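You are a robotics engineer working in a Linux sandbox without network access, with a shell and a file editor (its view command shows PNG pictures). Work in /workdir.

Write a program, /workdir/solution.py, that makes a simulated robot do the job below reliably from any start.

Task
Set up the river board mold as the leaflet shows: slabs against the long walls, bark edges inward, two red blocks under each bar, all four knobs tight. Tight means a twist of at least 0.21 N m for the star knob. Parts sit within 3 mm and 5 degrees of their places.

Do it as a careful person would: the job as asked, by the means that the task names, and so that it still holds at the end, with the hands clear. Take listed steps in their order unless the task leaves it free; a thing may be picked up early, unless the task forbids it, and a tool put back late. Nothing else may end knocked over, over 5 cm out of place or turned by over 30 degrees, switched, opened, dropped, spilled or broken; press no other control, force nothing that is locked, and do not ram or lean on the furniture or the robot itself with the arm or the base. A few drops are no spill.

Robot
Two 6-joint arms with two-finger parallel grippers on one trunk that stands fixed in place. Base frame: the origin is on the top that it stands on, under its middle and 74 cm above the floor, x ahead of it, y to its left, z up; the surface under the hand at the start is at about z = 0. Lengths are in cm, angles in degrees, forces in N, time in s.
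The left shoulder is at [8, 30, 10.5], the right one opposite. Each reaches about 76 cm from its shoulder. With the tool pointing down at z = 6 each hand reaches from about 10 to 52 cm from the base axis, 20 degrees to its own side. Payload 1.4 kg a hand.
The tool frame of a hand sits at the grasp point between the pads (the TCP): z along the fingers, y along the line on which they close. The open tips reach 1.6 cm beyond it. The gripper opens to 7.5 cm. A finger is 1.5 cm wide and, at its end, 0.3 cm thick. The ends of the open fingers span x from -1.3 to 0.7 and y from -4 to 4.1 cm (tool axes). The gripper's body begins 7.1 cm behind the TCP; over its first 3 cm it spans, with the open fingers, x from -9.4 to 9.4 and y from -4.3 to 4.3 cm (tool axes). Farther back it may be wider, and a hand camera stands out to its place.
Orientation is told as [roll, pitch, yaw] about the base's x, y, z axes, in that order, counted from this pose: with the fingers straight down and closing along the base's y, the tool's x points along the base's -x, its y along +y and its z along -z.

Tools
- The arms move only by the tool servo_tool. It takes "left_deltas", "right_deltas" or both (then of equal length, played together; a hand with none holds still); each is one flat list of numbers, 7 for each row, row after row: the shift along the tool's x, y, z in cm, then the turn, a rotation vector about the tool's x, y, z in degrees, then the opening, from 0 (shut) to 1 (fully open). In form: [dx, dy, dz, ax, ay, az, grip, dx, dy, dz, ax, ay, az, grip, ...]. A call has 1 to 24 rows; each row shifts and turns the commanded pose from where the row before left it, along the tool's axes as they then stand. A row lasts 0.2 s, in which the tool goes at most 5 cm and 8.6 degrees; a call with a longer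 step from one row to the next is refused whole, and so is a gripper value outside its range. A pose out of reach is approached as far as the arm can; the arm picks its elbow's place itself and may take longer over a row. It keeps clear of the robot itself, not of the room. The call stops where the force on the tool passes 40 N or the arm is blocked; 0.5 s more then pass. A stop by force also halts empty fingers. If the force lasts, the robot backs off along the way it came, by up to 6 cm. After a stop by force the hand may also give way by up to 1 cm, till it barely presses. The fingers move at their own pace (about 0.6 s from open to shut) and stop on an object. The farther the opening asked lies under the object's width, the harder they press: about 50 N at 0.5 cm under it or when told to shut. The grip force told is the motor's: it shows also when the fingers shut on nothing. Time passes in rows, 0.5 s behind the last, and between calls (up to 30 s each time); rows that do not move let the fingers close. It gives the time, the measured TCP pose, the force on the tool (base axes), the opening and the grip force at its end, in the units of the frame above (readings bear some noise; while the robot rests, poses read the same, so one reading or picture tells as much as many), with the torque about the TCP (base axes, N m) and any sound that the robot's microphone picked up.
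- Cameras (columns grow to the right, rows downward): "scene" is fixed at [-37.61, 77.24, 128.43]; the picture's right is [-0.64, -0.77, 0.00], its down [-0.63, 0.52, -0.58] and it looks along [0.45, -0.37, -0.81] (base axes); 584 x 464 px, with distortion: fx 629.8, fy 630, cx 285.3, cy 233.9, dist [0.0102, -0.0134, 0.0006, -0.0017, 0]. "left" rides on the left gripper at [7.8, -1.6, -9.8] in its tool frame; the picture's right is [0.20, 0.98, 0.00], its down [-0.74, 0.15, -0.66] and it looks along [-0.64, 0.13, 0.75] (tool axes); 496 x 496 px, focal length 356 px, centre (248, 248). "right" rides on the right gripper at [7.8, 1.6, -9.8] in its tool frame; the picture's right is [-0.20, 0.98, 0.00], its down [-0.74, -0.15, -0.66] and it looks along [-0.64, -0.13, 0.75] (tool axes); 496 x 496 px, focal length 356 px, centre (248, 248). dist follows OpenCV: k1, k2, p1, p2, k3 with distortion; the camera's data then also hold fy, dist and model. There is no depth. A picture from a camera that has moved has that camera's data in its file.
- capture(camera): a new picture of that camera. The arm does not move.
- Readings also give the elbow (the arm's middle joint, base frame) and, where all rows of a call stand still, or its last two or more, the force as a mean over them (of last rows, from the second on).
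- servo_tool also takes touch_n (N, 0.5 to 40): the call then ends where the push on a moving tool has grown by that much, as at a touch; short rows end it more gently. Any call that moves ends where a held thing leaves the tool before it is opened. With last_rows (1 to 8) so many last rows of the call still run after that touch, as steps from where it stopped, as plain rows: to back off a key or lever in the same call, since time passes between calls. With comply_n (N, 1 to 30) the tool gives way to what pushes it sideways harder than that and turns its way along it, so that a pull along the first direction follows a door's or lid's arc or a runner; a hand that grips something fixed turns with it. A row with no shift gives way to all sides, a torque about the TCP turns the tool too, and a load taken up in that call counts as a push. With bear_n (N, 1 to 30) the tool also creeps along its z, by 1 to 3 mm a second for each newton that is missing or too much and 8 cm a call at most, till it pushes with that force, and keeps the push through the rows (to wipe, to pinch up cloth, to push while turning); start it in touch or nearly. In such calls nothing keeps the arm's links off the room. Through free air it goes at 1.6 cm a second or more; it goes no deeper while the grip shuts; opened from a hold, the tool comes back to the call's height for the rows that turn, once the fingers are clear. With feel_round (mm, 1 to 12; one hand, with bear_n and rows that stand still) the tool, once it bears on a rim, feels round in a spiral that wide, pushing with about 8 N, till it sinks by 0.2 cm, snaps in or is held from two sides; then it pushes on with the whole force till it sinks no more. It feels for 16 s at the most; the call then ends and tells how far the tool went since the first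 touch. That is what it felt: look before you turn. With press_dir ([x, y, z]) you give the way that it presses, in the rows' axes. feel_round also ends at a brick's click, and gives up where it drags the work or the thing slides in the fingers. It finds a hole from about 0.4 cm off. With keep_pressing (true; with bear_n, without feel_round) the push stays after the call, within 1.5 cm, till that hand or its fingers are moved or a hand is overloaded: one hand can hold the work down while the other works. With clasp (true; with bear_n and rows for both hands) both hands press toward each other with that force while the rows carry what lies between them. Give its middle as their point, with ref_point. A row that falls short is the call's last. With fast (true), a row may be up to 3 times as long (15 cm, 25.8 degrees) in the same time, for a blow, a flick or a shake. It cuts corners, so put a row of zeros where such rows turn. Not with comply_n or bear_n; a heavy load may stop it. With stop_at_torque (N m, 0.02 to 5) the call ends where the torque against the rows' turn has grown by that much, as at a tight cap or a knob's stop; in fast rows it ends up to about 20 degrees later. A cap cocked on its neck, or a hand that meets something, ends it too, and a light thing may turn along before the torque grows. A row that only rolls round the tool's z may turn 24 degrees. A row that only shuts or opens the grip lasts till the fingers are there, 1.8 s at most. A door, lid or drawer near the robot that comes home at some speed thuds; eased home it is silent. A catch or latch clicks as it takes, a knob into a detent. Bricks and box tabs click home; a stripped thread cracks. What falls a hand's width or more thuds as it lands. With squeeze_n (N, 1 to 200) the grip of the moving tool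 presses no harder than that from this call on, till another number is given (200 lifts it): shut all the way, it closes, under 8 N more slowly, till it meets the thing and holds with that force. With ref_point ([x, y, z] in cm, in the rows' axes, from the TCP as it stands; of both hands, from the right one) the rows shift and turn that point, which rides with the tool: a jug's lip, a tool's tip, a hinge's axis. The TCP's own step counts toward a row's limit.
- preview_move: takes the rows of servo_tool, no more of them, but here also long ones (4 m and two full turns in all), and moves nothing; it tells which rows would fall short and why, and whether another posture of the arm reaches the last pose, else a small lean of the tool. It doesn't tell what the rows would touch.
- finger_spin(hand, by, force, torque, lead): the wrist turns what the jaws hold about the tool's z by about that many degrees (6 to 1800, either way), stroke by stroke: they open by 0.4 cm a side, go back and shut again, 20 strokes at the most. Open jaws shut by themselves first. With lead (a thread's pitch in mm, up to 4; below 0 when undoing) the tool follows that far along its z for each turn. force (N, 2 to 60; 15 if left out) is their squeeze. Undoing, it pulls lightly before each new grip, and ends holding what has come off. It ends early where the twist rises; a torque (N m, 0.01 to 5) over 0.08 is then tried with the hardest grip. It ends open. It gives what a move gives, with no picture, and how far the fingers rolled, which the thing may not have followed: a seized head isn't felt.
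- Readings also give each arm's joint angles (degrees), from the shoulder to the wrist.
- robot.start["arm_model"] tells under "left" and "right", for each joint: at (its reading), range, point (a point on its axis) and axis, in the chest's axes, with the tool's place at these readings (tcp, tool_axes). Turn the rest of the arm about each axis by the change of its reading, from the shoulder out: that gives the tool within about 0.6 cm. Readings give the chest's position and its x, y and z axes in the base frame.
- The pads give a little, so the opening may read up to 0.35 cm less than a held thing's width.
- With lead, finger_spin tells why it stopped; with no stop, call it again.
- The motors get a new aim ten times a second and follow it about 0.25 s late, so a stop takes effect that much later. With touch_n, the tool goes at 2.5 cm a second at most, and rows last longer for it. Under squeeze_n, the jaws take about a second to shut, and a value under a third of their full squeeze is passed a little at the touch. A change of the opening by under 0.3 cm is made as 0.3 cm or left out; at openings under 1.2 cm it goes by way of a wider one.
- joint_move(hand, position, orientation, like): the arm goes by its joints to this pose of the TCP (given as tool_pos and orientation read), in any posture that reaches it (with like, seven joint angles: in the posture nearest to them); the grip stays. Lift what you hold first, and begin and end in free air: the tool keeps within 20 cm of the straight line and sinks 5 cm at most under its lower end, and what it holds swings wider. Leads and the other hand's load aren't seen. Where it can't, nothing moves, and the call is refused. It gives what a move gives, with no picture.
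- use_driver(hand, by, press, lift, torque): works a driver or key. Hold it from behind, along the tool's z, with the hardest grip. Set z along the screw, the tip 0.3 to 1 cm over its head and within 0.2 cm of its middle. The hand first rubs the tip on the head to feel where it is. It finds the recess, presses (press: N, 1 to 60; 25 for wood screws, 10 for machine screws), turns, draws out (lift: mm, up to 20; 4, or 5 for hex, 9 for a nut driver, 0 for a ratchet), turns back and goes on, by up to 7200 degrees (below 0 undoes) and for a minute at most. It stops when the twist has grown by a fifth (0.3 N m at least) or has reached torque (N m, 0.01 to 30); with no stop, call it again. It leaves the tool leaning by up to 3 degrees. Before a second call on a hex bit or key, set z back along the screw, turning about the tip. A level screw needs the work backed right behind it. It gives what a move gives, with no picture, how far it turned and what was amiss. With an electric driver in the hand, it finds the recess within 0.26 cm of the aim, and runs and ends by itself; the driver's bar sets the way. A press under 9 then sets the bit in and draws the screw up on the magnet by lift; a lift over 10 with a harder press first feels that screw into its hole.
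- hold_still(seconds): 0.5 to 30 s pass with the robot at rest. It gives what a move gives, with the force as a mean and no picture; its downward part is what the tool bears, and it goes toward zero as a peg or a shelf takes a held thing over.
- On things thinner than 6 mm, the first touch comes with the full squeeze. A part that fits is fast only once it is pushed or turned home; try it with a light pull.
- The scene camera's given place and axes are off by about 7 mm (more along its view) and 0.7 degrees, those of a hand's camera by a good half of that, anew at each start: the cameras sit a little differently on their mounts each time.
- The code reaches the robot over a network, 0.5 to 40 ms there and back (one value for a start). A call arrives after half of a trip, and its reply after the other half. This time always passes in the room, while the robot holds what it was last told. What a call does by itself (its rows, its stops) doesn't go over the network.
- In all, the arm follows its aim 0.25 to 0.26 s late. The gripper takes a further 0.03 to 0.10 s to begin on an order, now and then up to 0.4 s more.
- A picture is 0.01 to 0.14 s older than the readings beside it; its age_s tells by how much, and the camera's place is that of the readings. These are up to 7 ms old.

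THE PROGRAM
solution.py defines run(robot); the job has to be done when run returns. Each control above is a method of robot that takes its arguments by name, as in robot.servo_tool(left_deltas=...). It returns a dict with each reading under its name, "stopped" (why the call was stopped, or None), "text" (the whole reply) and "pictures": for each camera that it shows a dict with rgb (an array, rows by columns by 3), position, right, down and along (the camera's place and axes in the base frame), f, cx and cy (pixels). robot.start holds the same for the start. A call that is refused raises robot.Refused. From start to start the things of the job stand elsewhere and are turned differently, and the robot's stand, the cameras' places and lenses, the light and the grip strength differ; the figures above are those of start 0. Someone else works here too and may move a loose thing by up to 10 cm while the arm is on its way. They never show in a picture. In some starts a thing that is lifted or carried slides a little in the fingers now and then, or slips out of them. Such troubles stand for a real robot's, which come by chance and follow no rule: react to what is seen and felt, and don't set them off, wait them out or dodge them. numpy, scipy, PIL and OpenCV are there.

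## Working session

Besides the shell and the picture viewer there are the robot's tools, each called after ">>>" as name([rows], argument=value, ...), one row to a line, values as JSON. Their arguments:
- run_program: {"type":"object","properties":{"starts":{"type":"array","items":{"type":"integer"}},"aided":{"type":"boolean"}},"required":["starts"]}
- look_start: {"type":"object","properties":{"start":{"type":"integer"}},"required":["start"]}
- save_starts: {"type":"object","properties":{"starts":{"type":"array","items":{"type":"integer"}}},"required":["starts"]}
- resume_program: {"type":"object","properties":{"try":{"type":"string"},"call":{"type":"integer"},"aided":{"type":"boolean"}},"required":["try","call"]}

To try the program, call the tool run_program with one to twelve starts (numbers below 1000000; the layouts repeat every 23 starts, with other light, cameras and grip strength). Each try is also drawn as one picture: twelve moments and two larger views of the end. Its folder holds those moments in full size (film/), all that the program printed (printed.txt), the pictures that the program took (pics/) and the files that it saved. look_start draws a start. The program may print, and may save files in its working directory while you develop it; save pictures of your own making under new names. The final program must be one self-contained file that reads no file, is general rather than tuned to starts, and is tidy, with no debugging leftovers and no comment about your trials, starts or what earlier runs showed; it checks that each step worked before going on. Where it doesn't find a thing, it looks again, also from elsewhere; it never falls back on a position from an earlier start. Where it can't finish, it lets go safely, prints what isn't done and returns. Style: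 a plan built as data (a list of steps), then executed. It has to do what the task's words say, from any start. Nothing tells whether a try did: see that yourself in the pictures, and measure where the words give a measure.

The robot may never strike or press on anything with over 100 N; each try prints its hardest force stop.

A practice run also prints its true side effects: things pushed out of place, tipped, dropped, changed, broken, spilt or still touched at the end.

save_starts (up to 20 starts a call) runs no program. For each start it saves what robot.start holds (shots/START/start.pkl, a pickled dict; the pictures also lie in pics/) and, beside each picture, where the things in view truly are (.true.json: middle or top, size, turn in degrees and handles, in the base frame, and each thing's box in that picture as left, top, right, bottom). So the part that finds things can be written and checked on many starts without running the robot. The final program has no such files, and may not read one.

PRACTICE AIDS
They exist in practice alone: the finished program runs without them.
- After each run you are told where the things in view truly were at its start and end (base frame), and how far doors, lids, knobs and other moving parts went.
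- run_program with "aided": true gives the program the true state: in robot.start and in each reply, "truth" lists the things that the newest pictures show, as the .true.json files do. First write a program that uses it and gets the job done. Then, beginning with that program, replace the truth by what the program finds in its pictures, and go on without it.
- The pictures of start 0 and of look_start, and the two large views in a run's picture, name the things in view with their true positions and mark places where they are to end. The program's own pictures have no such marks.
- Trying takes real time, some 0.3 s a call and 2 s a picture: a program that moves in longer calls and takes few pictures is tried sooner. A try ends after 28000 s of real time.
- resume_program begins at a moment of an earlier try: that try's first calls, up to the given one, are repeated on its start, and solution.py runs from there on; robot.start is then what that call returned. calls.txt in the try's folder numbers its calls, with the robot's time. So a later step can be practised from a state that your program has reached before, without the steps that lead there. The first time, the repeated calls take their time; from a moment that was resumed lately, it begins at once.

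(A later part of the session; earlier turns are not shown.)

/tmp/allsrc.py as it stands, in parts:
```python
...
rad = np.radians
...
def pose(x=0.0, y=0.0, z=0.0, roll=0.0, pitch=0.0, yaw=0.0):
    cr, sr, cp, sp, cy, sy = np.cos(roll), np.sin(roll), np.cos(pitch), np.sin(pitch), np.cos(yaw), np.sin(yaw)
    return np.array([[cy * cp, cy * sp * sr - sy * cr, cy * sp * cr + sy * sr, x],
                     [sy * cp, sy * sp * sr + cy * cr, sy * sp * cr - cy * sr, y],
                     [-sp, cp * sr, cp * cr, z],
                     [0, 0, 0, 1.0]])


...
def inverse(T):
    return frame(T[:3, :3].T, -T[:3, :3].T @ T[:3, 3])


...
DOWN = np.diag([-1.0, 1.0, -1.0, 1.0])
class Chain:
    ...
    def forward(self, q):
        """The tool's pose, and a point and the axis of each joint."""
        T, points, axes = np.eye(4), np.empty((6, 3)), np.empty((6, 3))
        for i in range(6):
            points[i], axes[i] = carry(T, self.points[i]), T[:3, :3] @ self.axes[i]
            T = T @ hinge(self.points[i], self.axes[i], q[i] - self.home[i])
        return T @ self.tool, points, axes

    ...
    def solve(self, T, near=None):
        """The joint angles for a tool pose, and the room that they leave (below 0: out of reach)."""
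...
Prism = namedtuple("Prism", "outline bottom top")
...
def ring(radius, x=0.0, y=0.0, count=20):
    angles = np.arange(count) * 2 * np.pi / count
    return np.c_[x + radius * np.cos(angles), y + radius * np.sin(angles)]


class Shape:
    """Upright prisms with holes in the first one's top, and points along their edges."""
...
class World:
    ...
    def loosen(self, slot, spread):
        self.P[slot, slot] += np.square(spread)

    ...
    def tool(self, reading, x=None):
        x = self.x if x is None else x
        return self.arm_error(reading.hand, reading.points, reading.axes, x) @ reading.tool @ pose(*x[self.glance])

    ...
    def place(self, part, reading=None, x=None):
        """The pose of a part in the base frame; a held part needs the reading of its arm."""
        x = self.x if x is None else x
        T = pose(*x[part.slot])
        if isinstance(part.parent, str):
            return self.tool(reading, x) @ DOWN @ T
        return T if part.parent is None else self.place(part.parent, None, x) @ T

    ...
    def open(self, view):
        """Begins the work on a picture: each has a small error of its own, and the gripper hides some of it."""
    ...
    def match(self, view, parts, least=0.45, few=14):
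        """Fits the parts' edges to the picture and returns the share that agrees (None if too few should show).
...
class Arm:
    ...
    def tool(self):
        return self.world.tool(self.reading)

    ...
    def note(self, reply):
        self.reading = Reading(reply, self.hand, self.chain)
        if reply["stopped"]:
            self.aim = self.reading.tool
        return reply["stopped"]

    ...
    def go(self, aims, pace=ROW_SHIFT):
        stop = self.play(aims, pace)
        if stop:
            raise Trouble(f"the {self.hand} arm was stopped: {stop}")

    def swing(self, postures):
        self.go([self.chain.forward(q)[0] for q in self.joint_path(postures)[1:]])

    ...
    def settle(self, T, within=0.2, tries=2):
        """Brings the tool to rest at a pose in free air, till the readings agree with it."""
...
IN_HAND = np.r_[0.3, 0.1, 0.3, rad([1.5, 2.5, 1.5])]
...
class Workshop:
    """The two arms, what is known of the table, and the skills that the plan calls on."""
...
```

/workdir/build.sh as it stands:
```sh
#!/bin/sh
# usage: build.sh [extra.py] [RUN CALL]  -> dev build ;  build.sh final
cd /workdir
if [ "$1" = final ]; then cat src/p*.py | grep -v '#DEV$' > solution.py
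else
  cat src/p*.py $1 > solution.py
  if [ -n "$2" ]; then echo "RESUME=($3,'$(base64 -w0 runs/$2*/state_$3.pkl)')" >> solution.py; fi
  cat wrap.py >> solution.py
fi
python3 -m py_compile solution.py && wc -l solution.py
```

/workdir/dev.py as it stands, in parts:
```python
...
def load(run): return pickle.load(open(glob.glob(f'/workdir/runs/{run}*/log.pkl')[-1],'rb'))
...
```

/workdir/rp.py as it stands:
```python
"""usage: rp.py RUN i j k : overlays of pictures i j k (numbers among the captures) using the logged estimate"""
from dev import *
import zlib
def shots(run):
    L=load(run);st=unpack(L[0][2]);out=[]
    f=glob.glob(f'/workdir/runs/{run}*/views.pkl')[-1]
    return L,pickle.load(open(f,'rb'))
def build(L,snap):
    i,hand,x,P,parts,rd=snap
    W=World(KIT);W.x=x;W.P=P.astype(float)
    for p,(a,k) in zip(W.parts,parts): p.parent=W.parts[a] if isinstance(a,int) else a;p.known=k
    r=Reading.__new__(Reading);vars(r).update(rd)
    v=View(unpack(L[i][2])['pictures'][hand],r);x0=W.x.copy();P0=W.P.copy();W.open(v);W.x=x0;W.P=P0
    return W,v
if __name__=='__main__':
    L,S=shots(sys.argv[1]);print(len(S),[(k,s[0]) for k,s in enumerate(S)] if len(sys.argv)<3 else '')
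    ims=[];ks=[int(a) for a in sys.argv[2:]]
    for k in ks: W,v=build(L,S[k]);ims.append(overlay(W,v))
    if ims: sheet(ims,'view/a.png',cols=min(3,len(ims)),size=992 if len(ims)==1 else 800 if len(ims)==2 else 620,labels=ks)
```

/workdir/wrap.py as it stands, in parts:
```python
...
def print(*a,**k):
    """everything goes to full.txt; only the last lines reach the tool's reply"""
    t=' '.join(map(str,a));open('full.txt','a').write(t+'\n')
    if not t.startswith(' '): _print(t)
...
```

View /workdir/view/a.png

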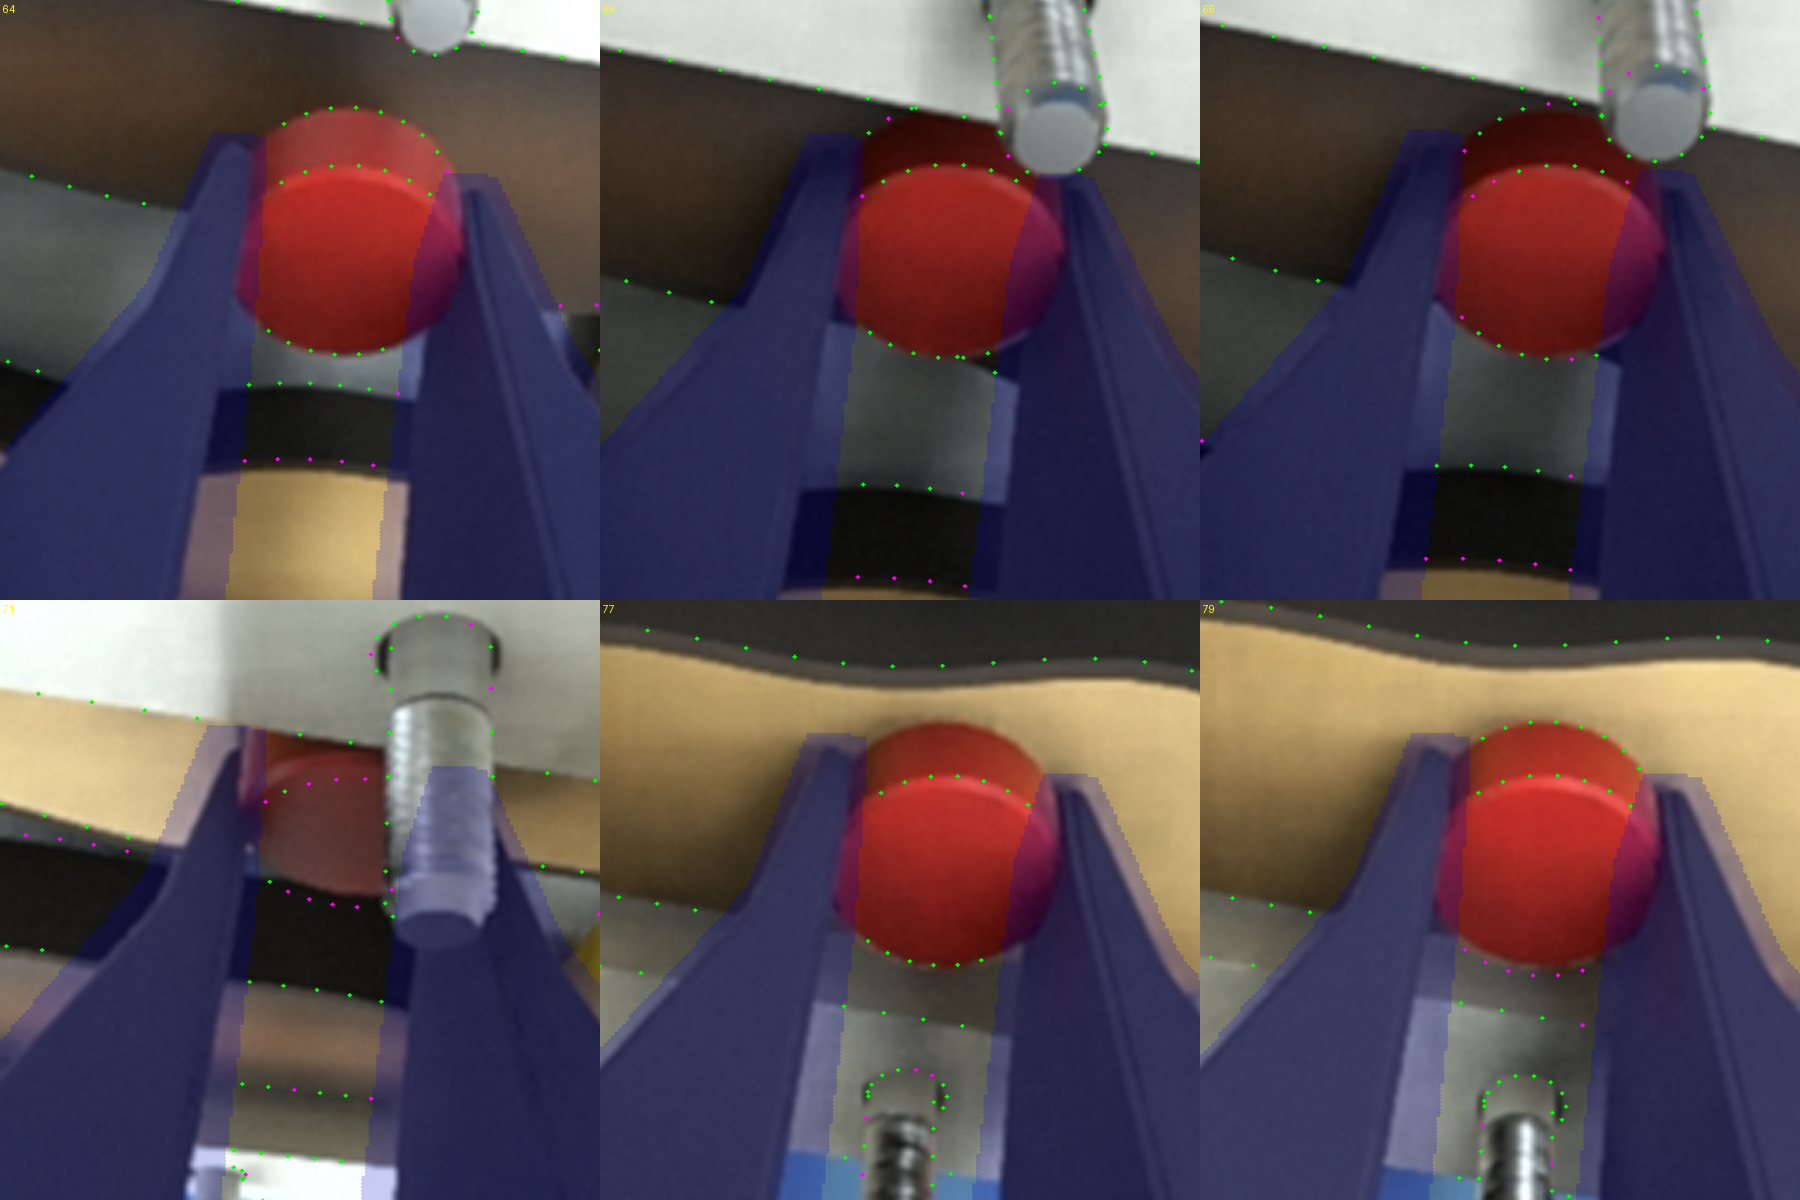

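```bash
cd /workdir && cat > tab.py <<'E'
import sys,glob,re,numpy as np
np.set_printoptions(precision=1,suppress=True,linewidth=200)
num=lambda s:np.array([float(v) for v in re.findall(r'-?\d+\.?\d*(?:e-?\d+)?',s)])
for kind in sys.argv[2:]:
    print('==',kind)
    for f in sorted(glob.glob(f'runs/{sys.argv[1]}_*/full.txt'),key=lambda f:int(f.split('start')[1].split('/')[0])):
        out=[]
        for l in open(f):
            if l.startswith(' INSPECT') and kind in l:
                v=num(l);out.append('%4.1f %4.1f %4.1f'%tuple(v[:3])+(' |%4.1f %4.1f'%tuple(v[6:8]) if len(v)>6 else ''))
        print('%6s'%f.split('/')[1][9:],' ;  '.join(out))
E
python3 tab.py 023 slab "end wall" "long wall" bar; grep -h -A12 'slab"' shots/0/pics/*scene.true.json | head -1 | python3 -c "
import sys,json
for t in json.load(sys.stdin)['things']:
    if 'slab' in t['name'] or 'block' in t['name']: print(t)" | head -3; grep -h "push" runs/023_start{6,7,9,14}/full.txt
```

```text
== slab
     6 -2.3  0.6 -0.0 |-2.6 -0.0 ;  -0.3  0.1 -0.0 |-0.7  1.0
     7 -1.7 -0.0 -0.0 |-2.6  0.6 ;   0.7  0.7 -0.1 | 1.6  0.7
     8  0.8  0.6 -0.0 | 0.9  0.0 ;  -0.9  0.1 -0.1 |-0.1  1.1
     9  1.1  0.6 -0.1 | 1.4  0.0 ;   0.9  0.2 -0.0 | 0.3  1.0
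    10 -3.3  0.6  0.0 |-2.8  0.7 ;   2.7  0.4  0.1 | 3.5  0.7
    11  0.5  0.6  0.1 | 1.7  1.1 ;  -0.6  0.6  0.1 |-1.3 -0.0
    12 -0.8  0.8  0.0 |-0.7  1.0 ;  -0.3  0.1 -0.0 |-0.7  1.0
    13  0.4  2.6 -0.0 | 0.3  0.1 ;   1.1 -0.1 -0.2 | 1.2  0.4
    14 -1.5  0.5 -0.0 |-1.3 -0.0 ;   0.1  0.2 -0.0 |-0.3  1.0
    15 -1.3  0.7  0.0 |-1.5  1.1 ;   0.7  0.3  0.0 | 0.6  0.3
    16 -0.5  0.5 -0.1 |-1.2  0.4 ;   0.8  0.1  0.0 | 1.0  0.7
    17 
== end wall
     6 -0.6 -0.8 -1.5 | 0.0 -1.0 ;   1.9 -0.4 -1.0 | 1.0 -1.0
     7 -1.0  0.1 -1.0 |-1.7 -0.5 ;   0.7  0.8 -1.4 | 2.9  1.7
     8 -0.0 -0.1 -0.4 | 0.0  0.2 ;   0.2  0.3 -0.5 | 2.0  0.1
     9 -0.7 -0.5 -1.4 |-1.0 -0.0 ;  -0.2 -0.3 -0.7 |-1.0 -0.0
    10 -0.7  0.6 -0.3 |-1.4  0.8 ;  -0.2  1.4 -0.7 |-2.1  1.4
    11  1.3  0.4  0.6 | 1.0  0.1 ;   0.2  0.3 -0.1 |-1.1  1.0
    12 -0.2  0.4 -0.6 | 0.0 -0.0 ;  -0.2  1.1 -0.5 |-2.0  1.0
    13  0.2  0.1 -0.3 | 0.1  0.5 ;   0.3 -0.2 -0.5 | 0.3 -0.5
    14  0.5  0.6 -0.9 |-0.1  1.1 ;  -0.3  0.0 -0.4 |-0.0  0.9
    15 -1.2 -0.4 -0.6 |-1.0  0.0 ;   0.6  0.3  0.4 |-0.1  0.8
    16 -0.5  0.0 -1.2 |-0.8 -1.1 ;   0.0  0.1 -0.1 |-0.2  0.8
    17 
== long wall
     6  0.3 -0.1  0.5 |-0.2  0.0 ;  -0.0  0.5  0.1 |-0.2  0.0
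     7 -2.7 -0.2  6.1 |-0.2  0.3 ;   0.7 -0.4  1.1 | 0.1 -0.6 ;  -0.9 -0.1  0.6 |-0.2  0.3
     8 -0.7  0.5  0.5 |-0.3  0.1 ;  -0.2 -0.3  0.6 |-0.3  0.1
     9 -0.4 -0.2  0.8 |-1.2 -0.0 ;   0.9  0.6  0.6 | 0.8  0.0
    10  0.4  0.2  0.5 | 1.7 -0.1 ;   0.0  0.3  0.5 |-0.2  0.5
    11  0.3 -0.3  0.6 |-0.4 -1.0 ;  -0.0  0.6  0.9 | 0.5  1.1
    12 -0.5 -0.5  0.8 |-1.2 -1.0 ;   0.7  0.2  0.3 | 0.8  0.0
    13 -1.1 -0.2  0.9 | 0.3 -0.9 ;   0.9  0.4  0.7 | 1.0  0.3
    14 -0.7 -0.3  0.8 |-0.4  0.0 ;   0.6  0.4  0.5 | 0.6  0.1
    15 -1.1  0.2  0.8 |-1.5 -0.7 ;   0.8  0.7  0.8 |-0.6  0.5
    16 -0.4 -0.5  0.5 |-0.3 -0.1 ;   1.6  0.5  2.0 | 0.1  0.8
    17 -0.8  0.3  1.0 |-1.2  0.8
== bar
     6 
     7 
     8 
     9 
    10  0.1 -0.7 -0.3 |-0.5  0.2 ;  -1.0  2.0 -0.6 |-0.5  0.2
    11 -0.5  0.0  0.1 |-0.1 -1.0 ;   0.0  0.5  0.9 | 0.1 -1.0
    12 
    13 
    14 -0.3  1.0  0.2 | 0.1  1.0 ;  -0.5 -0.6  0.3 |-0.9 -0.1
    15 
    16 
    17 
{'name': 'dark walnut slab', 'centre': [42.8, 12.7, 0.9], 'size': [21.4, 4.2, 1.8], 'yaw': -178.0, 'tilt': 0, 'foot_top_z': [0.0, 1.8], 'box': [271, 177, 310, 214]}
{'name': 'pale maple slab', 'centre': [34.6, 2.2, 0.9], 'size': [21.4, 4.3, 1.8], 'yaw': -179.0, 'tilt': 0, 'foot_top_z': [0.0, 1.8], 'box': [299, 160, 362, 220]}
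{'name': 'red block', 'centre': [11.8, 1.2, 0.6], 'size': [2.4, 2.4, 1.2], 'yaw': -50.0, 'tilt': 0, 'foot_top_z': [0.0, 1.2], 'box': [388, 240, 398, 250]}
  push [-0.12  0.15  0.09] [0.1 5.7 0.4]
  push [0.06 0.06 0.03] [-2.1 -5.6  0.2]
  push [-0.09  0.05  0.16] [2.5 3.8 0.1]
  push [-0.13  0.15  0.16] [-0.7 -4.4  2.8]
  push [0.24 0.12 0.04] [-2.5  4.9 -0.1]
  push [0.23 0.19 0.19] [-0.4 -3.8  0.7]
  push [-0.1   0.07  0.07] [ 2.5  3.6 -0.3]
  push [-0.19  0.13  0.15] [-2.2 -2.9 -0.6]
```

```bash
cd /workdir && cat > x6.py <<'E'
def run(robot):
    np.set_printoptions(precision=2,suppress=True,linewidth=200)
    self=Workshop(robot);arm=self.left;C=arm.chain
    Q=lambda T:C.solve(T,arm.reading.q)[0]
    for P in ((22,36,14),(40,26,14)):
        T=pose(*P,yaw=.8)@DOWN;q0=C.solve(T)[0];arm.swing([q0])
        arm.settle(T)
        print('P',P,np.degrees(Q(arm.aim)-Q(arm.reading.tool)))
        for sg in (1,-1):
            q1=Q(arm.reading.tool)
            for k in range(1,9):
                arm.go([C.forward(q1+sg*rad(.3*k))[0]]);print(' step %.1f'%(sg*.3*k),np.degrees(Q(arm.reading.tool)-q1))
            print('band',np.degrees(Q(arm.aim)-Q(arm.reading.tool)))
            r=robot.hold_still(seconds=3);arm.note(r);print('rest',np.degrees(Q(arm.aim)-Q(arm.reading.tool)))
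E
./build.sh x6.py
```

```text
1634 solution.py
```

>>> run_program(starts=[0,4,15])

```text
start 0: the program ran to its end; ended at 50 s after 40 calls; force stops 0; side effects: none; picture: runs/024_start0/film.png
truly, at the start (base frame, cm): mold base middle [34.3, 31.3, 3.8], turned -9.0 degrees; long white wall middle [40.1, 49.8, 1.5], turned -1.0 degrees; yellow end wall middle [12.4, 55.2, 1.5], turned -136.0 degrees; clamp bar middle [40.6, 63.4, 0.5], turned -98.0 degrees; long white wall middle [38.4, 56.7, 1.5], turned 0.0 degrees; yellow end wall middle [41.0, 72.5, 1.5], turned -83.0 degrees; clamp bar middle [37.0, -4.3, 0.5], turned 91.0 degrees; dark walnut slab middle [42.8, 12.7, 0.9], turned -178.0 degrees; pale maple slab middle [34.6, 2.2, 0.9], turned -179.0 degrees; red block middle [11.8, 1.2, 0.6], turned -50.0 degrees; red block middle [19.7, -2.1, 0.6], turned 27.0 degrees; red block middle [37.9, -14.1, 0.6], turned -108.0 degrees; red block middle [49.2, -5.6, 0.6], turned -107.0 degrees; star knob middle [24.9, 76.4, 1.0], turned 14.0 degrees; star knob middle [25.9, 71.1, 1.0], turned 168.0 degrees; star knob middle [24.4, -15.7, 1.0], turned -61.0 degrees
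truly, at the end (base frame, cm): mold base middle [34.3, 31.3, 3.8], turned -9.0 degrees; long white wall middle [40.1, 49.8, 1.5], turned -1.0 degrees; yellow end wall middle [12.4, 55.2, 1.5], turned -136.0 degrees; clamp bar middle [40.6, 63.4, 0.5], turned -98.0 degrees; long white wall middle [38.4, 56.7, 1.5], turned 0.0 degrees; yellow end wall middle [41.0, 72.5, 1.5], turned -83.0 degrees; clamp bar middle [37.0, -4.3, 0.5], turned 91.0 degrees; dark walnut slab middle [42.8, 12.7, 0.9], turned -178.0 degrees; pale maple slab middle [34.6, 2.2, 0.9], turned -179.0 degrees; red block middle [11.8, 1.2, 0.6], turned -50.0 degrees; red block middle [19.7, -2.1, 0.6], turned 27.0 degrees; red block middle [37.9, -14.1, 0.6], turned -108.0 degrees; red block middle [49.2, -5.6, 0.6], turned -107.0 degrees; star knob middle [24.9, 76.4, 1.0], turned 14.0 degrees; star knob middle [25.9, 71.1, 1.0], turned 168.0 degrees; star knob middle [24.4, -15.7, 1.0], turned -61.0 degrees
P (22, 36, 14) [ 0. -0.  0. -0.  0.  0.]
band [ 0.36 -0.    0.71  0.49  0.43  0.43]
rest [ 0.33 -0.02  0.68  0.45  0.47  0.41]
band [-0.   -0.66 -0.36 -0.42 -0.24 -0.18]
rest [ 0.08 -0.64 -0.34 -0.34 -0.18 -0.09]
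P (40, 26, 14) [0. 0. 0. 0. 0. 0.]
band [0.37 0.44 0.5  0.46 0.53 0.48]
rest [0.35 0.51 0.33 0.55 0.53 0.47]
band [-0.11 -0.66 -0.64 -0.02 -0.32 -0.32]
rest [-0.09 -0.69 -0.57 -0.05 -0.32 -0.3 ]
calls 41 pics 0 real 54 robot 54

start 4: the program ran to its end; ended at 48 s after 40 calls; force stops 0; side effects: none; picture: runs/024_start4/film.png
truly, at the start (base frame, cm): mold base middle [32.5, 30.9, 3.8], turned -94.0 degrees; long white wall middle [38.0, 51.0, 1.5], turned -3.0 degrees; yellow end wall middle [12.0, 60.8, 1.5], turned -165.0 degrees; clamp bar middle [32.3, 61.7, 0.5], turned -91.0 degrees; long white wall middle [36.0, 56.7, 1.5], turned -3.0 degrees; yellow end wall middle [45.5, 74.4, 1.5], turned 156.0 degrees; clamp bar middle [39.1, -4.3, 0.5], turned -88.0 degrees; dark walnut slab middle [38.3, 10.7, 0.9], turned 179.0 degrees; pale maple slab middle [44.3, 2.9, 0.9], turned -3.0 degrees; red block middle [25.9, -1.6, 0.6], turned -117.0 degrees; red block middle [26.8, -13.9, 0.6], turned -79.0 degrees; red block middle [32.1, -13.0, 0.6], turned -64.0 degrees; red block middle [42.7, -11.7, 0.6], turned -31.0 degrees; star knob middle [32.1, 78.7, 1.0], turned -167.0 degrees; star knob middle [26.2, 82.9, 1.0], turned -138.0 degrees; star knob middle [19.4, -20.9, 1.0], turned 154.0 degrees
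truly, at the end (base frame, cm): mold base middle [32.5, 30.9, 3.8], turned -94.0 degrees; long white wall middle [38.0, 51.0, 1.5], turned -3.0 degrees; yellow end wall middle [12.0, 60.8, 1.5], turned -165.0 degrees; clamp bar middle [32.3, 61.7, 0.5], turned -91.0 degrees; long white wall middle [36.0, 56.7, 1.5], turned -3.0 degrees; yellow end wall middle [45.5, 74.4, 1.5], turned 156.0 degrees; clamp bar middle [39.1, -4.3, 0.5], turned -88.0 degrees; dark walnut slab middle [38.3, 10.7, 0.9], turned 179.0 degrees; pale maple slab middle [44.3, 2.9, 0.9], turned -3.0 degrees; red block middle [25.9, -1.6, 0.6], turned -117.0 degrees; red block middle [26.8, -13.9, 0.6], turned -79.0 degrees; red block middle [32.1, -13.0, 0.6], turned -64.0 degrees; red block middle [42.7, -11.7, 0.6], turned -31.0 degrees; star knob middle [32.1, 78.7, 1.0], turned -167.0 degrees; star knob middle [26.2, 82.9, 1.0], turned -138.0 degrees; star knob middle [19.4, -20.9, 1.0], turned 154.0 degrees
P (22, 36, 14) [ 0. -0.  0.  0.  0.  0.]
band [0.36 0.63 0.24 0.55 0.64 0.63]
rest [0.28 0.55 0.25 0.49 0.59 0.55]
band [-0.19 -0.68 -0.32 -0.63 -0.36 -0.56]
rest [-0.19 -0.66 -0.27 -0.61 -0.39 -0.56]
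P (40, 26, 14) [-0.  0.  0.  0.  0.  0.]
band [0.28 0.76 0.43 1.   0.7  0.5 ]
rest [0.28 0.79 0.34 1.05 0.7  0.5 ]
band [-0.35 -0.63 -0.44 -0.12 -0.46 -0.67]
rest [-0.34 -0.56 -0.47 -0.01 -0.46 -0.65]
calls 41 pics 0 real 52 robot 52

start 15: the program ran to its end; ended at 53 s after 41 calls; force stops 0; side effects: none; picture: runs/024_start15/film.png
truly, at the start (base frame, cm): mold base middle [32.2, 24.6, 3.8], turned 173.0 degrees; long white wall middle [35.4, 41.7, 1.5], turned -2.0 degrees; yellow end wall middle [15.8, 49.8, 1.5], turned -165.0 degrees; clamp bar middle [36.6, 54.5, 0.5], turned 92.0 degrees; long white wall middle [35.0, 46.5, 1.5], turned 0.0 degrees; yellow end wall middle [43.5, 59.0, 1.5], turned -90.0 degrees; clamp bar middle [37.6, -13.5, 0.5], turned -84.0 degrees; dark walnut slab middle [34.2, 4.3, 0.9], turned -169.0 degrees; pale maple slab middle [45.6, -5.6, 0.9], turned 176.0 degrees; red block middle [14.3, -24.0, 0.6], turned 143.0 degrees; red block middle [22.2, -10.0, 0.6], turned -80.0 degrees; red block middle [21.4, -21.7, 0.6], turned 19.0 degrees; red block middle [34.7, -19.8, 0.6], turned -116.0 degrees; star knob middle [33.0, 72.3, 1.0], turned 146.0 degrees; star knob middle [32.1, 61.7, 1.0], turned 88.0 degrees; star knob middle [37.2, -28.1, 1.0], turned -103.0 degrees
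truly, at the end (base frame, cm): mold base middle [32.2, 24.6, 3.8], turned 173.0 degrees; long white wall middle [35.4, 41.7, 1.5], turned -2.0 degrees; yellow end wall middle [15.8, 49.8, 1.5], turned -165.0 degrees; clamp bar middle [36.6, 54.5, 0.5], turned 92.0 degrees; long white wall middle [35.0, 46.5, 1.5], turned 0.0 degrees; yellow end wall middle [43.5, 59.0, 1.5], turned -90.0 degrees; clamp bar middle [37.6, -13.5, 0.5], turned -84.0 degrees; dark walnut slab middle [34.2, 4.3, 0.9], turned -169.0 degrees; pale maple slab middle [45.6, -5.6, 0.9], turned 176.0 degrees; red block middle [14.3, -24.0, 0.6], turned 143.0 degrees; red block middle [22.2, -10.0, 0.6], turned -80.0 degrees; red block middle [21.4, -21.7, 0.6], turned 19.0 degrees; red block middle [34.7, -19.8, 0.6], turned -116.0 degrees; star knob middle [33.0, 72.3, 1.0], turned 146.0 degrees; star knob middle [32.1, 61.7, 1.0], turned 88.0 degrees; star knob middle [37.2, -28.1, 1.0], turned -103.0 degrees
P (22, 36, 14) [-0.  0. -0.  0. -0.  0.]
band [0.79 0.52 0.13 0.29 0.48 0.86]
rest [0.81 0.53 0.05 0.27 0.52 0.88]
band [-0.04 -0.33 -0.66 -0.67 -0.43 -0.31]
rest [-0.01 -0.27 -0.56 -0.62 -0.41 -0.28]
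P (40, 26, 14) [-0.06  0.01 -0.09 -0.07  0.03 -0.02]
band [ 0.15  0.92 -0.09  0.54  0.32  0.17]
rest [ 0.11  0.92 -0.1   0.55  0.31  0.23]
band [-0.41 -0.58 -0.29 -0.29 -0.39 -0.34]
rest [-0.39 -0.64 -0.14 -0.38 -0.39 -0.32]
calls 42 pics 0 real 58 robot 58
```

```bash
cd /workdir && paste <(grep "step\|^P" runs/024_start0/full.txt | cut -c1-50| awk '{printf "%-52s\n",$0}') <(grep "step\|^P" runs/024_start15/full.txt | cut -c1-50)
```

```text
P (22, 36, 14) [ 0. -0.  0. -0.  0.  0.]            	P (22, 36, 14) [-0.  0. -0.  0. -0.  0.]
 step 0.3 [ 0.12  0.01  0.03 -0.05  0.    0.02]     	 step 0.3 [ 0.14  0.09 -0.08  0.25  0.12  0.04]
 step 0.6 [0.56 0.16 0.09 0.23 0.14 0.36]           	 step 0.6 [ 0.01  0.29 -0.05  0.42  0.07 -0.09]
 step 0.9 [0.57 0.59 0.26 0.5  0.45 0.46]           	 step 0.9 [0.29 0.63 0.3  0.79 0.32 0.18]
 step 1.2 [0.69 0.93 0.63 0.75 0.73 0.48]           	 step 1.2 [0.74 0.88 0.83 0.95 0.81 0.63]
 step 1.5 [1.13 1.22 0.94 1.03 1.02 0.81]           	 step 1.5 [1.16 1.19 1.21 1.17 1.19 1.04]
 step 1.8 [1.34 1.46 1.15 1.36 1.33 1.31]           	 step 1.8 [1.18 1.37 1.45 1.5  1.43 1.16]
 step 2.1 [1.71 1.85 1.42 1.64 1.47 1.66]           	 step 2.1 [1.45 1.82 1.59 2.07 1.6  1.4 ]
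 step 2.4 [2.04 2.4  1.69 1.91 1.97 1.97]           	 step 2.4 [1.61 1.88 2.27 2.11 1.92 1.54]
 step -0.3 [-0.34 -0.08 -0.   -0.19 -0.09 -0.14]    	 step -0.3 [-0.41 -0.11  0.05 -0.03 -0.13 -0.51]
 step -0.6 [-0.53 -0.07 -0.18 -0.28 -0.18 -0.42]    	 step -0.6 [-1.01 -0.18  0.06 -0.21 -0.45 -0.71]
 step -0.9 [-0.82 -0.19 -0.43 -0.55 -0.66 -0.6 ]    	 step -0.9 [-1.07 -0.59  0.05 -0.53 -0.7  -0.75]
 step -1.2 [-1.05 -0.61 -0.74 -0.94 -0.74 -0.8 ]    	 step -1.2 [-1.24 -0.91 -0.37 -0.73 -0.86 -0.91]
 step -1.5 [-1.52 -1.02 -1.03 -1.16 -1.11 -1.26]    	 step -1.5 [-1.62 -1.01 -0.91 -0.91 -1.06 -1.27]
 step -1.8 [-1.77 -1.17 -1.35 -1.47 -1.43 -1.81]    	 step -1.8 [-1.91 -1.72 -0.83 -1.42 -1.48 -1.65]
 step -2.1 [-1.98 -1.47 -1.67 -1.84 -1.81 -1.91]    	 step -2.1 [-2.08 -1.89 -1.28 -1.53 -1.74 -1.82]
 step -2.4 [-2.4  -1.74 -2.04 -1.98 -2.16 -2.22]    	 step -2.4 [-2.36 -2.07 -1.74 -1.73 -1.97 -2.09]
P (40, 26, 14) [0. 0. 0. 0. 0. 0.]                  	P (40, 26, 14) [-0.06  0.01 -0.09 -0.07  0.03 -0.0
 step 0.3 [0.12 0.01 0.05 0.3  0.06 0.02]           	 step 0.3 [ 0.21 -0.03  0.09  0.01  0.07  0.11]
 step 0.6 [0.24 0.03 0.06 0.41 0.19 0.14]           	 step 0.6 [0.34 0.08 0.07 0.5  0.32 0.24]
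 step 0.9 [0.51 0.43 0.4  0.67 0.29 0.31]           	 step 0.9 [0.67 0.15 0.48 0.6  0.58 0.47]
 step 1.2 [0.87 0.55 1.18 0.64 0.67 0.57]           	 step 1.2 [0.97 0.38 0.89 0.84 1.08 0.97]
 step 1.5 [1.12 0.93 1.17 1.08 1.09 1.23]           	 step 1.5 [1.21 0.74 1.48 1.24 1.2  1.19]
 step 1.8 [1.47 1.11 1.49 1.24 1.39 1.48]           	 step 1.8 [1.55 1.03 1.47 1.42 1.43 1.53]
 step 2.1 [1.65 1.58 1.59 1.74 1.39 1.63]           	 step 2.1 [2.   1.37 1.7  1.75 1.9  1.99]
 step 2.4 [2.03 1.96 1.9  1.94 1.87 1.92]           	 step 2.4 [2.25 1.47 2.5  1.86 2.08 2.22]
 step -0.3 [-0.22  0.05 -0.15 -0.12 -0.04 -0.11]    	 step -0.3 [-0.31  0.01 -0.01 -0.25 -0.32 -0.13]
 step -0.6 [-0.26  0.07 -0.24 -0.26 -0.11 -0.06]    	 step -0.6 [-0.35  0.05 -0.14 -0.3  -0.44 -0.27]
 step -0.9 [-0.68 -0.05 -0.4  -0.66 -0.66 -0.49]    	 step -0.9 [-0.55 -0.2  -0.28 -0.78 -0.65 -0.46]
 step -1.2 [-1.   -0.25 -0.81 -1.08 -1.01 -0.71]    	 step -1.2 [-0.96 -0.57 -0.65 -0.85 -0.78 -0.75]
 step -1.5 [-1.14 -0.59 -0.84 -1.28 -0.98 -0.73]    	 step -1.5 [-1.07 -0.75 -1.18 -1.07 -0.93 -0.85]
 step -1.8 [-1.41 -0.89 -1.16 -1.46 -1.26 -1.5 ]    	 step -1.8 [-1.43 -1.13 -1.19 -1.78 -1.49 -1.11]
 step -2.1 [-1.75 -1.18 -1.55 -1.78 -1.5  -1.64]    	 step -2.1 [-1.7  -1.56 -1.3  -1.96 -1.73 -1.38]
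 step -2.4 [-2.29 -1.74 -1.76 -2.38 -2.08 -2.08]    	 step -2.4 [-1.99 -1.82 -2.11 -2.11 -2.01 -2.06]
```

```bash
cd /workdir && cat > x6.py <<'E'
def run(robot):
    np.set_printoptions(precision=1,suppress=True,linewidth=200)
    self=Workshop(robot);arm=self.left;C=arm.chain;R=np.random.default_rng(0)
    Q=lambda T:C.solve(T,arm.reading.q)[0]
    res={}
    for P in ((22,36,14),(40,26,14),(33,20,14)):
        T=pose(*P,yaw=.8)@DOWN;q0=C.solve(T)[0];arm.swing([q0])
        for rep in range(3):
          for mode in ((.3,.1,1),(.45,.1,1),(.4,.2,1),(.4,.1,.5),'dither'):
            W=pose(*R.normal(size=3)*.5)@T;E=[]
            for k in range(7 if mode!='dither' else 2):
                if mode=='dither': arm.settle(W,tries=1)
                else:
                    q=Q(arm.reading.tool);miss=Q(W)-q
                    lead=(miss*(mode[2] if k else 1))+rad(mode[0])*np.clip(miss/rad(mode[1]),-1,1)
                    arm.go([arm.reading.tool@inverse(C.forward(q)[0])@C.forward(q+lead)[0]])
                E.append(10*np.linalg.norm((arm.reading.tool-W)[:3,3]))
            res.setdefault(mode,[]).append(E)
    for m,E in res.items(): E=np.array(E);print(m,np.sqrt((E**2).mean(0)),np.minimum.accumulate(E,axis=1).max(0),np.mean(E<1,axis=0))
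E
./build.sh x6.py
```

```text
1639 solution.py
```

>>> run_program(starts=[0,15])

```text
start 0: the program ran to its end; ended at 250 s after 273 calls; force stops 0; side effects: none; picture: runs/025_start0/film.png
truly, at the start (base frame, cm): mold base middle [34.3, 31.3, 3.8], turned -9.0 degrees; long white wall middle [40.1, 49.8, 1.5], turned -1.0 degrees; yellow end wall middle [12.4, 55.2, 1.5], turned -136.0 degrees; clamp bar middle [40.6, 63.4, 0.5], turned -98.0 degrees; long white wall middle [38.4, 56.7, 1.5], turned 0.0 degrees; yellow end wall middle [41.0, 72.5, 1.5], turned -83.0 degrees; clamp bar middle [37.0, -4.3, 0.5], turned 91.0 degrees; dark walnut slab middle [42.8, 12.7, 0.9], turned -178.0 degrees; pale maple slab middle [34.6, 2.2, 0.9], turned -179.0 degrees; red block middle [11.8, 1.2, 0.6], turned -50.0 degrees; red block middle [19.7, -2.1, 0.6], turned 27.0 degrees; red block middle [37.9, -14.1, 0.6], turned -108.0 degrees; red block middle [49.2, -5.6, 0.6], turned -107.0 degrees; star knob middle [24.9, 76.4, 1.0], turned 14.0 degrees; star knob middle [25.9, 71.1, 1.0], turned 168.0 degrees; star knob middle [24.4, -15.7, 1.0], turned -61.0 degrees
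truly, at the end (base frame, cm): mold base middle [34.3, 31.3, 3.8], turned -9.0 degrees; long white wall middle [40.1, 49.8, 1.5], turned -1.0 degrees; yellow end wall middle [12.4, 55.2, 1.5], turned -136.0 degrees; clamp bar middle [40.6, 63.4, 0.5], turned -98.0 degrees; long white wall middle [38.4, 56.7, 1.5], turned 0.0 degrees; yellow end wall middle [41.0, 72.5, 1.5], turned -83.0 degrees; clamp bar middle [37.0, -4.3, 0.5], turned 91.0 degrees; dark walnut slab middle [42.8, 12.7, 0.9], turned -178.0 degrees; pale maple slab middle [34.6, 2.2, 0.9], turned -179.0 degrees; red block middle [11.8, 1.2, 0.6], turned -50.0 degrees; red block middle [19.7, -2.1, 0.6], turned 27.0 degrees; red block middle [37.9, -14.1, 0.6], turned -108.0 degrees; red block middle [49.2, -5.6, 0.6], turned -107.0 degrees; star knob middle [24.9, 76.4, 1.0], turned 14.0 degrees; star knob middle [25.9, 71.1, 1.0], turned 168.0 degrees; star knob middle [24.4, -15.7, 1.0], turned -61.0 degrees
(0.3, 0.1, 1) [2.2 1.7 1.4 1.3 1.3 1.2 1.1] [4.5 3.7 2.8 2.6 2.6 2.1 2. ] [0.2 0.6 0.4 0.6 0.6 0.6 0.6]
(0.45, 0.1, 1) [1.9 1.4 1.6 1.2 1.4 1.  1.2] [3.3 2.2 2.2 2.2 1.9 1.9 1.1] [0.2 0.6 0.4 0.7 0.4 0.8 0.4]
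(0.4, 0.2, 1) [2.4 1.2 0.9 0.8 0.8 1.  0.7] [3.7 2.2 1.7 1.5 0.9 0.9 0.9] [0.1 0.6 0.6 0.9 0.9 0.8 1. ]
(0.4, 0.1, 0.5) [2.1 1.6 1.6 1.4 1.5 1.3 1.4] [3.1 2.9 2.7 2.7 2.7 2.7 2.3] [0.1 0.4 0.2 0.6 0.4 0.6 0.4]
dither [0.9 1. ] [1.5 1.2] [0.7 0.7]
calls 274 pics 0 real 284 robot 284

start 15: the program ran to its end; ended at 248 s after 273 calls; force stops 0; side effects: none; picture: runs/025_start15/film.png
truly, at the start (base frame, cm): mold base middle [32.2, 24.6, 3.8], turned 173.0 degrees; long white wall middle [35.4, 41.7, 1.5], turned -2.0 degrees; yellow end wall middle [15.8, 49.8, 1.5], turned -165.0 degrees; clamp bar middle [36.6, 54.5, 0.5], turned 92.0 degrees; long white wall middle [35.0, 46.5, 1.5], turned 0.0 degrees; yellow end wall middle [43.5, 59.0, 1.5], turned -90.0 degrees; clamp bar middle [37.6, -13.5, 0.5], turned -84.0 degrees; dark walnut slab middle [34.2, 4.3, 0.9], turned -169.0 degrees; pale maple slab middle [45.6, -5.6, 0.9], turned 176.0 degrees; red block middle [14.3, -24.0, 0.6], turned 143.0 degrees; red block middle [22.2, -10.0, 0.6], turned -80.0 degrees; red block middle [21.4, -21.7, 0.6], turned 19.0 degrees; red block middle [34.7, -19.8, 0.6], turned -116.0 degrees; star knob middle [33.0, 72.3, 1.0], turned 146.0 degrees; star knob middle [32.1, 61.7, 1.0], turned 88.0 degrees; star knob middle [37.2, -28.1, 1.0], turned -103.0 degrees
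truly, at the end (base frame, cm): mold base middle [32.2, 24.6, 3.8], turned 173.0 degrees; long white wall middle [35.4, 41.7, 1.5], turned -2.0 degrees; yellow end wall middle [15.8, 49.8, 1.5], turned -165.0 degrees; clamp bar middle [36.6, 54.5, 0.5], turned 92.0 degrees; long white wall middle [35.0, 46.5, 1.5], turned 0.0 degrees; yellow end wall middle [43.5, 59.0, 1.5], turned -90.0 degrees; clamp bar middle [37.6, -13.5, 0.5], turned -84.0 degrees; dark walnut slab middle [34.2, 4.3, 0.9], turned -169.0 degrees; red block middle [14.3, -24.0, 0.6], turned 143.0 degrees; red block middle [22.2, -10.0, 0.6], turned -80.0 degrees; red block middle [21.4, -21.7, 0.6], turned 19.0 degrees; red block middle [34.7, -19.8, 0.6], turned -116.0 degrees; star knob middle [33.0, 72.3, 1.0], turned 146.0 degrees; star knob middle [32.1, 61.7, 1.0], turned 88.0 degrees; star knob middle [37.2, -28.1, 1.0], turned -103.0 degrees; star knob middle [43.4, -25.3, 1.0], turned 3.0 degrees
(0.3, 0.1, 1) [2.9 2.1 1.6 1.7 1.5 1.5 1.1] [5.1 3.5 3.2 3.2 2.8 2.8 1.7] [0.  0.4 0.4 0.4 0.6 0.4 0.6]
(0.45, 0.1, 1) [2.8 1.8 1.6 1.2 1.3 1.2 1.3] [4.4 3.7 2.2 1.9 1.9 1.9 1.5] [0.  0.2 0.4 0.6 0.6 0.3 0.4]
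(0.4, 0.2, 1) [1.7 1.  1.  0.9 0.8 0.7 0.8] [3.  2.2 2.1 1.8 1.8 1.5 1.4] [0.2 0.8 0.7 0.8 0.8 0.9 0.7]
(0.4, 0.1, 0.5) [2.2 1.7 1.6 1.5 1.3 1.3 1.3] [3.8 3.2 2.5 2.5 2.2 2.2 2.2] [0.2 0.3 0.3 0.4 0.6 0.6 0.7]
dither [1.1 1.1] [1.8 1.4] [0.4 0.4]
calls 274 pics 0 real 284 robot 283
```

```bash
cd /workdir && cat > t29.py <<'E'
from rp import *
import re
def block(r,b,t,inner=True):
    s=Shape([Prism(ring(r,count=48),b,t)],period=0)
    if not inner: s.backs=np.where(((s.points[:,2]==t)&(s.tangents[:,2]==0))[:,None],s.points*[1,1,0]/r,s.backs)
    return s
opts=[(1.2,0,1.2,True),(1.2,.06,1.14,True),(1.2,.06,1.14,False),(1.18,.04,1.16,True),(1.18,.04,1.16,False),(1.2,.09,1.11,False)]
res={o:[] for o in opts}
for r in (6,7,9,11,12,15,16):
    r='023_start%d'%r
    L,S=shots(r);ks=[]
    for l in open(f'runs/{r}/full.txt'):
        if '[pic' in l: k=int(l.split()[1][:-1])
        if 'pick' in l: first=True
        if ' touch' in l and 'true' in l and first: ks.append((k,[float(v) for v in re.findall(r'-?\d+\.?\d*',l)]));first=False
    for k,tv in ks[:6]:
        W,v=build(L,S[k]);p=next(p for p in W.parts if p.parent=='left');x,P=W.x.copy(),W.P.copy()
        for o in opts:
            W.x=x.copy();W.P=0*P;W.loosen(p.slot,IN_HAND*[1,1,1,.6,.6,1]);p.shape=block(*o)
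            s=W.match(v,[p],0,few=8)
            res[o].append(np.nan if s is None else 10*((inverse(W.place(W.base))@W.place(p,v.reading))[2,3]-4)-tv[5])
for o in opts: a=np.array(res[o]);print(o,'%.2f %.2f'%(np.nanmedian(a),np.nanstd(a)),np.round(a[:26],1))
E
python3 t29.py
```

```text
Traceback (most recent call last):
  File "/workdir/t29.py", line 17, in <module>
    W,v=build(L,S[k]);p=next(p for p in W.parts if p.parent=='left');x,P=W.x.copy(),W.P.copy()
                        ~~~~^^^^^^^^^^^^^^^^^^^^^^^^^^^^^^^^^^^^^^^^
StopIteration
```

```bash
cd /workdir && sed -i "s/p=next(p for p in W.parts if p.parent=='left');x,P=W.x.copy(),W.P.copy()/p=next((p for p in W.parts if p.parent=='left'),None);x,P=W.x.copy(),W.P.copy()\n        if p is None: continue/" t29.py && python3 t29.py
```

```text
(1.2, 0, 1.2, True) -2.31 1.33 [-0.9 -2.5 -1.5 -3.4 -1.4 -2.2 -1.6 -1.3 -1.2 -2.9 -3.2 -1.6 -2.2 -3.8 -5.6 -2.3 -3.9 -4.7 -3.8 -0.8 -1.6 -2.5 -3.1 -1.1 -1.9 -3.5]
(1.2, 0.06, 1.14, True) -1.18 1.44 [-0.8 -0.8  1.6 -1.5  0.1 -1.1 -0.8 -0.9 -0.9 -0.3 -1.5 -1.  -1.7 -2.1 -5.1 -1.3 -1.9 -1.4 -3.4 -0.2  0.8 -0.5 -0.1 -2.3 -1.1 -2.3]
(1.2, 0.06, 1.14, False) -1.04 1.51 [-1.5 -0.4  0.6 -0.2  0.1 -0.8  0.1 -1.3 -1.  -0.7 -2.1 -1.  -1.8 -1.6 -5.2 -1.9 -2.1 -3.9 -1.3  0.  -0.2 -0.1 -0.9 -2.  -1.  -1.8]
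(1.18, 0.04, 1.16, True) -0.61 1.37 [-0.   0.3  1.1 -1.1  0.8 -0.5 -1.2 -0.5 -0.5 -0.2 -1.6 -0.4 -0.9 -0.8 -4.2 -1.2 -2.2 -0.6 -2.5  0.5 -0.4  0.2 -0.4 -2.  -0.3 -2. ]
(1.18, 0.04, 1.16, False) -1.20 1.45 [-1.1 -0.1  0.5 -0.6  0.4 -0.3  0.  -1.2 -0.9 -0.4 -1.9 -2.2 -1.6 -1.3 -5.2 -1.7 -1.9 -3.9 -1.2  0.2 -0.1  0.2 -1.2 -3.2 -1.  -1. ]
(1.2, 0.09, 1.11, False) -0.74 1.65 [-1.2  0.8  1.5 -0.5  1.2 -0.2  0.9 -1.7 -0.2  0.3 -1.  -1.9 -2.2 -0.4 -5.  -0.9 -0.8 -3.8 -1.2  0.8  0.6  1.2  0.5 -0.7 -0.6 -0.8]
```

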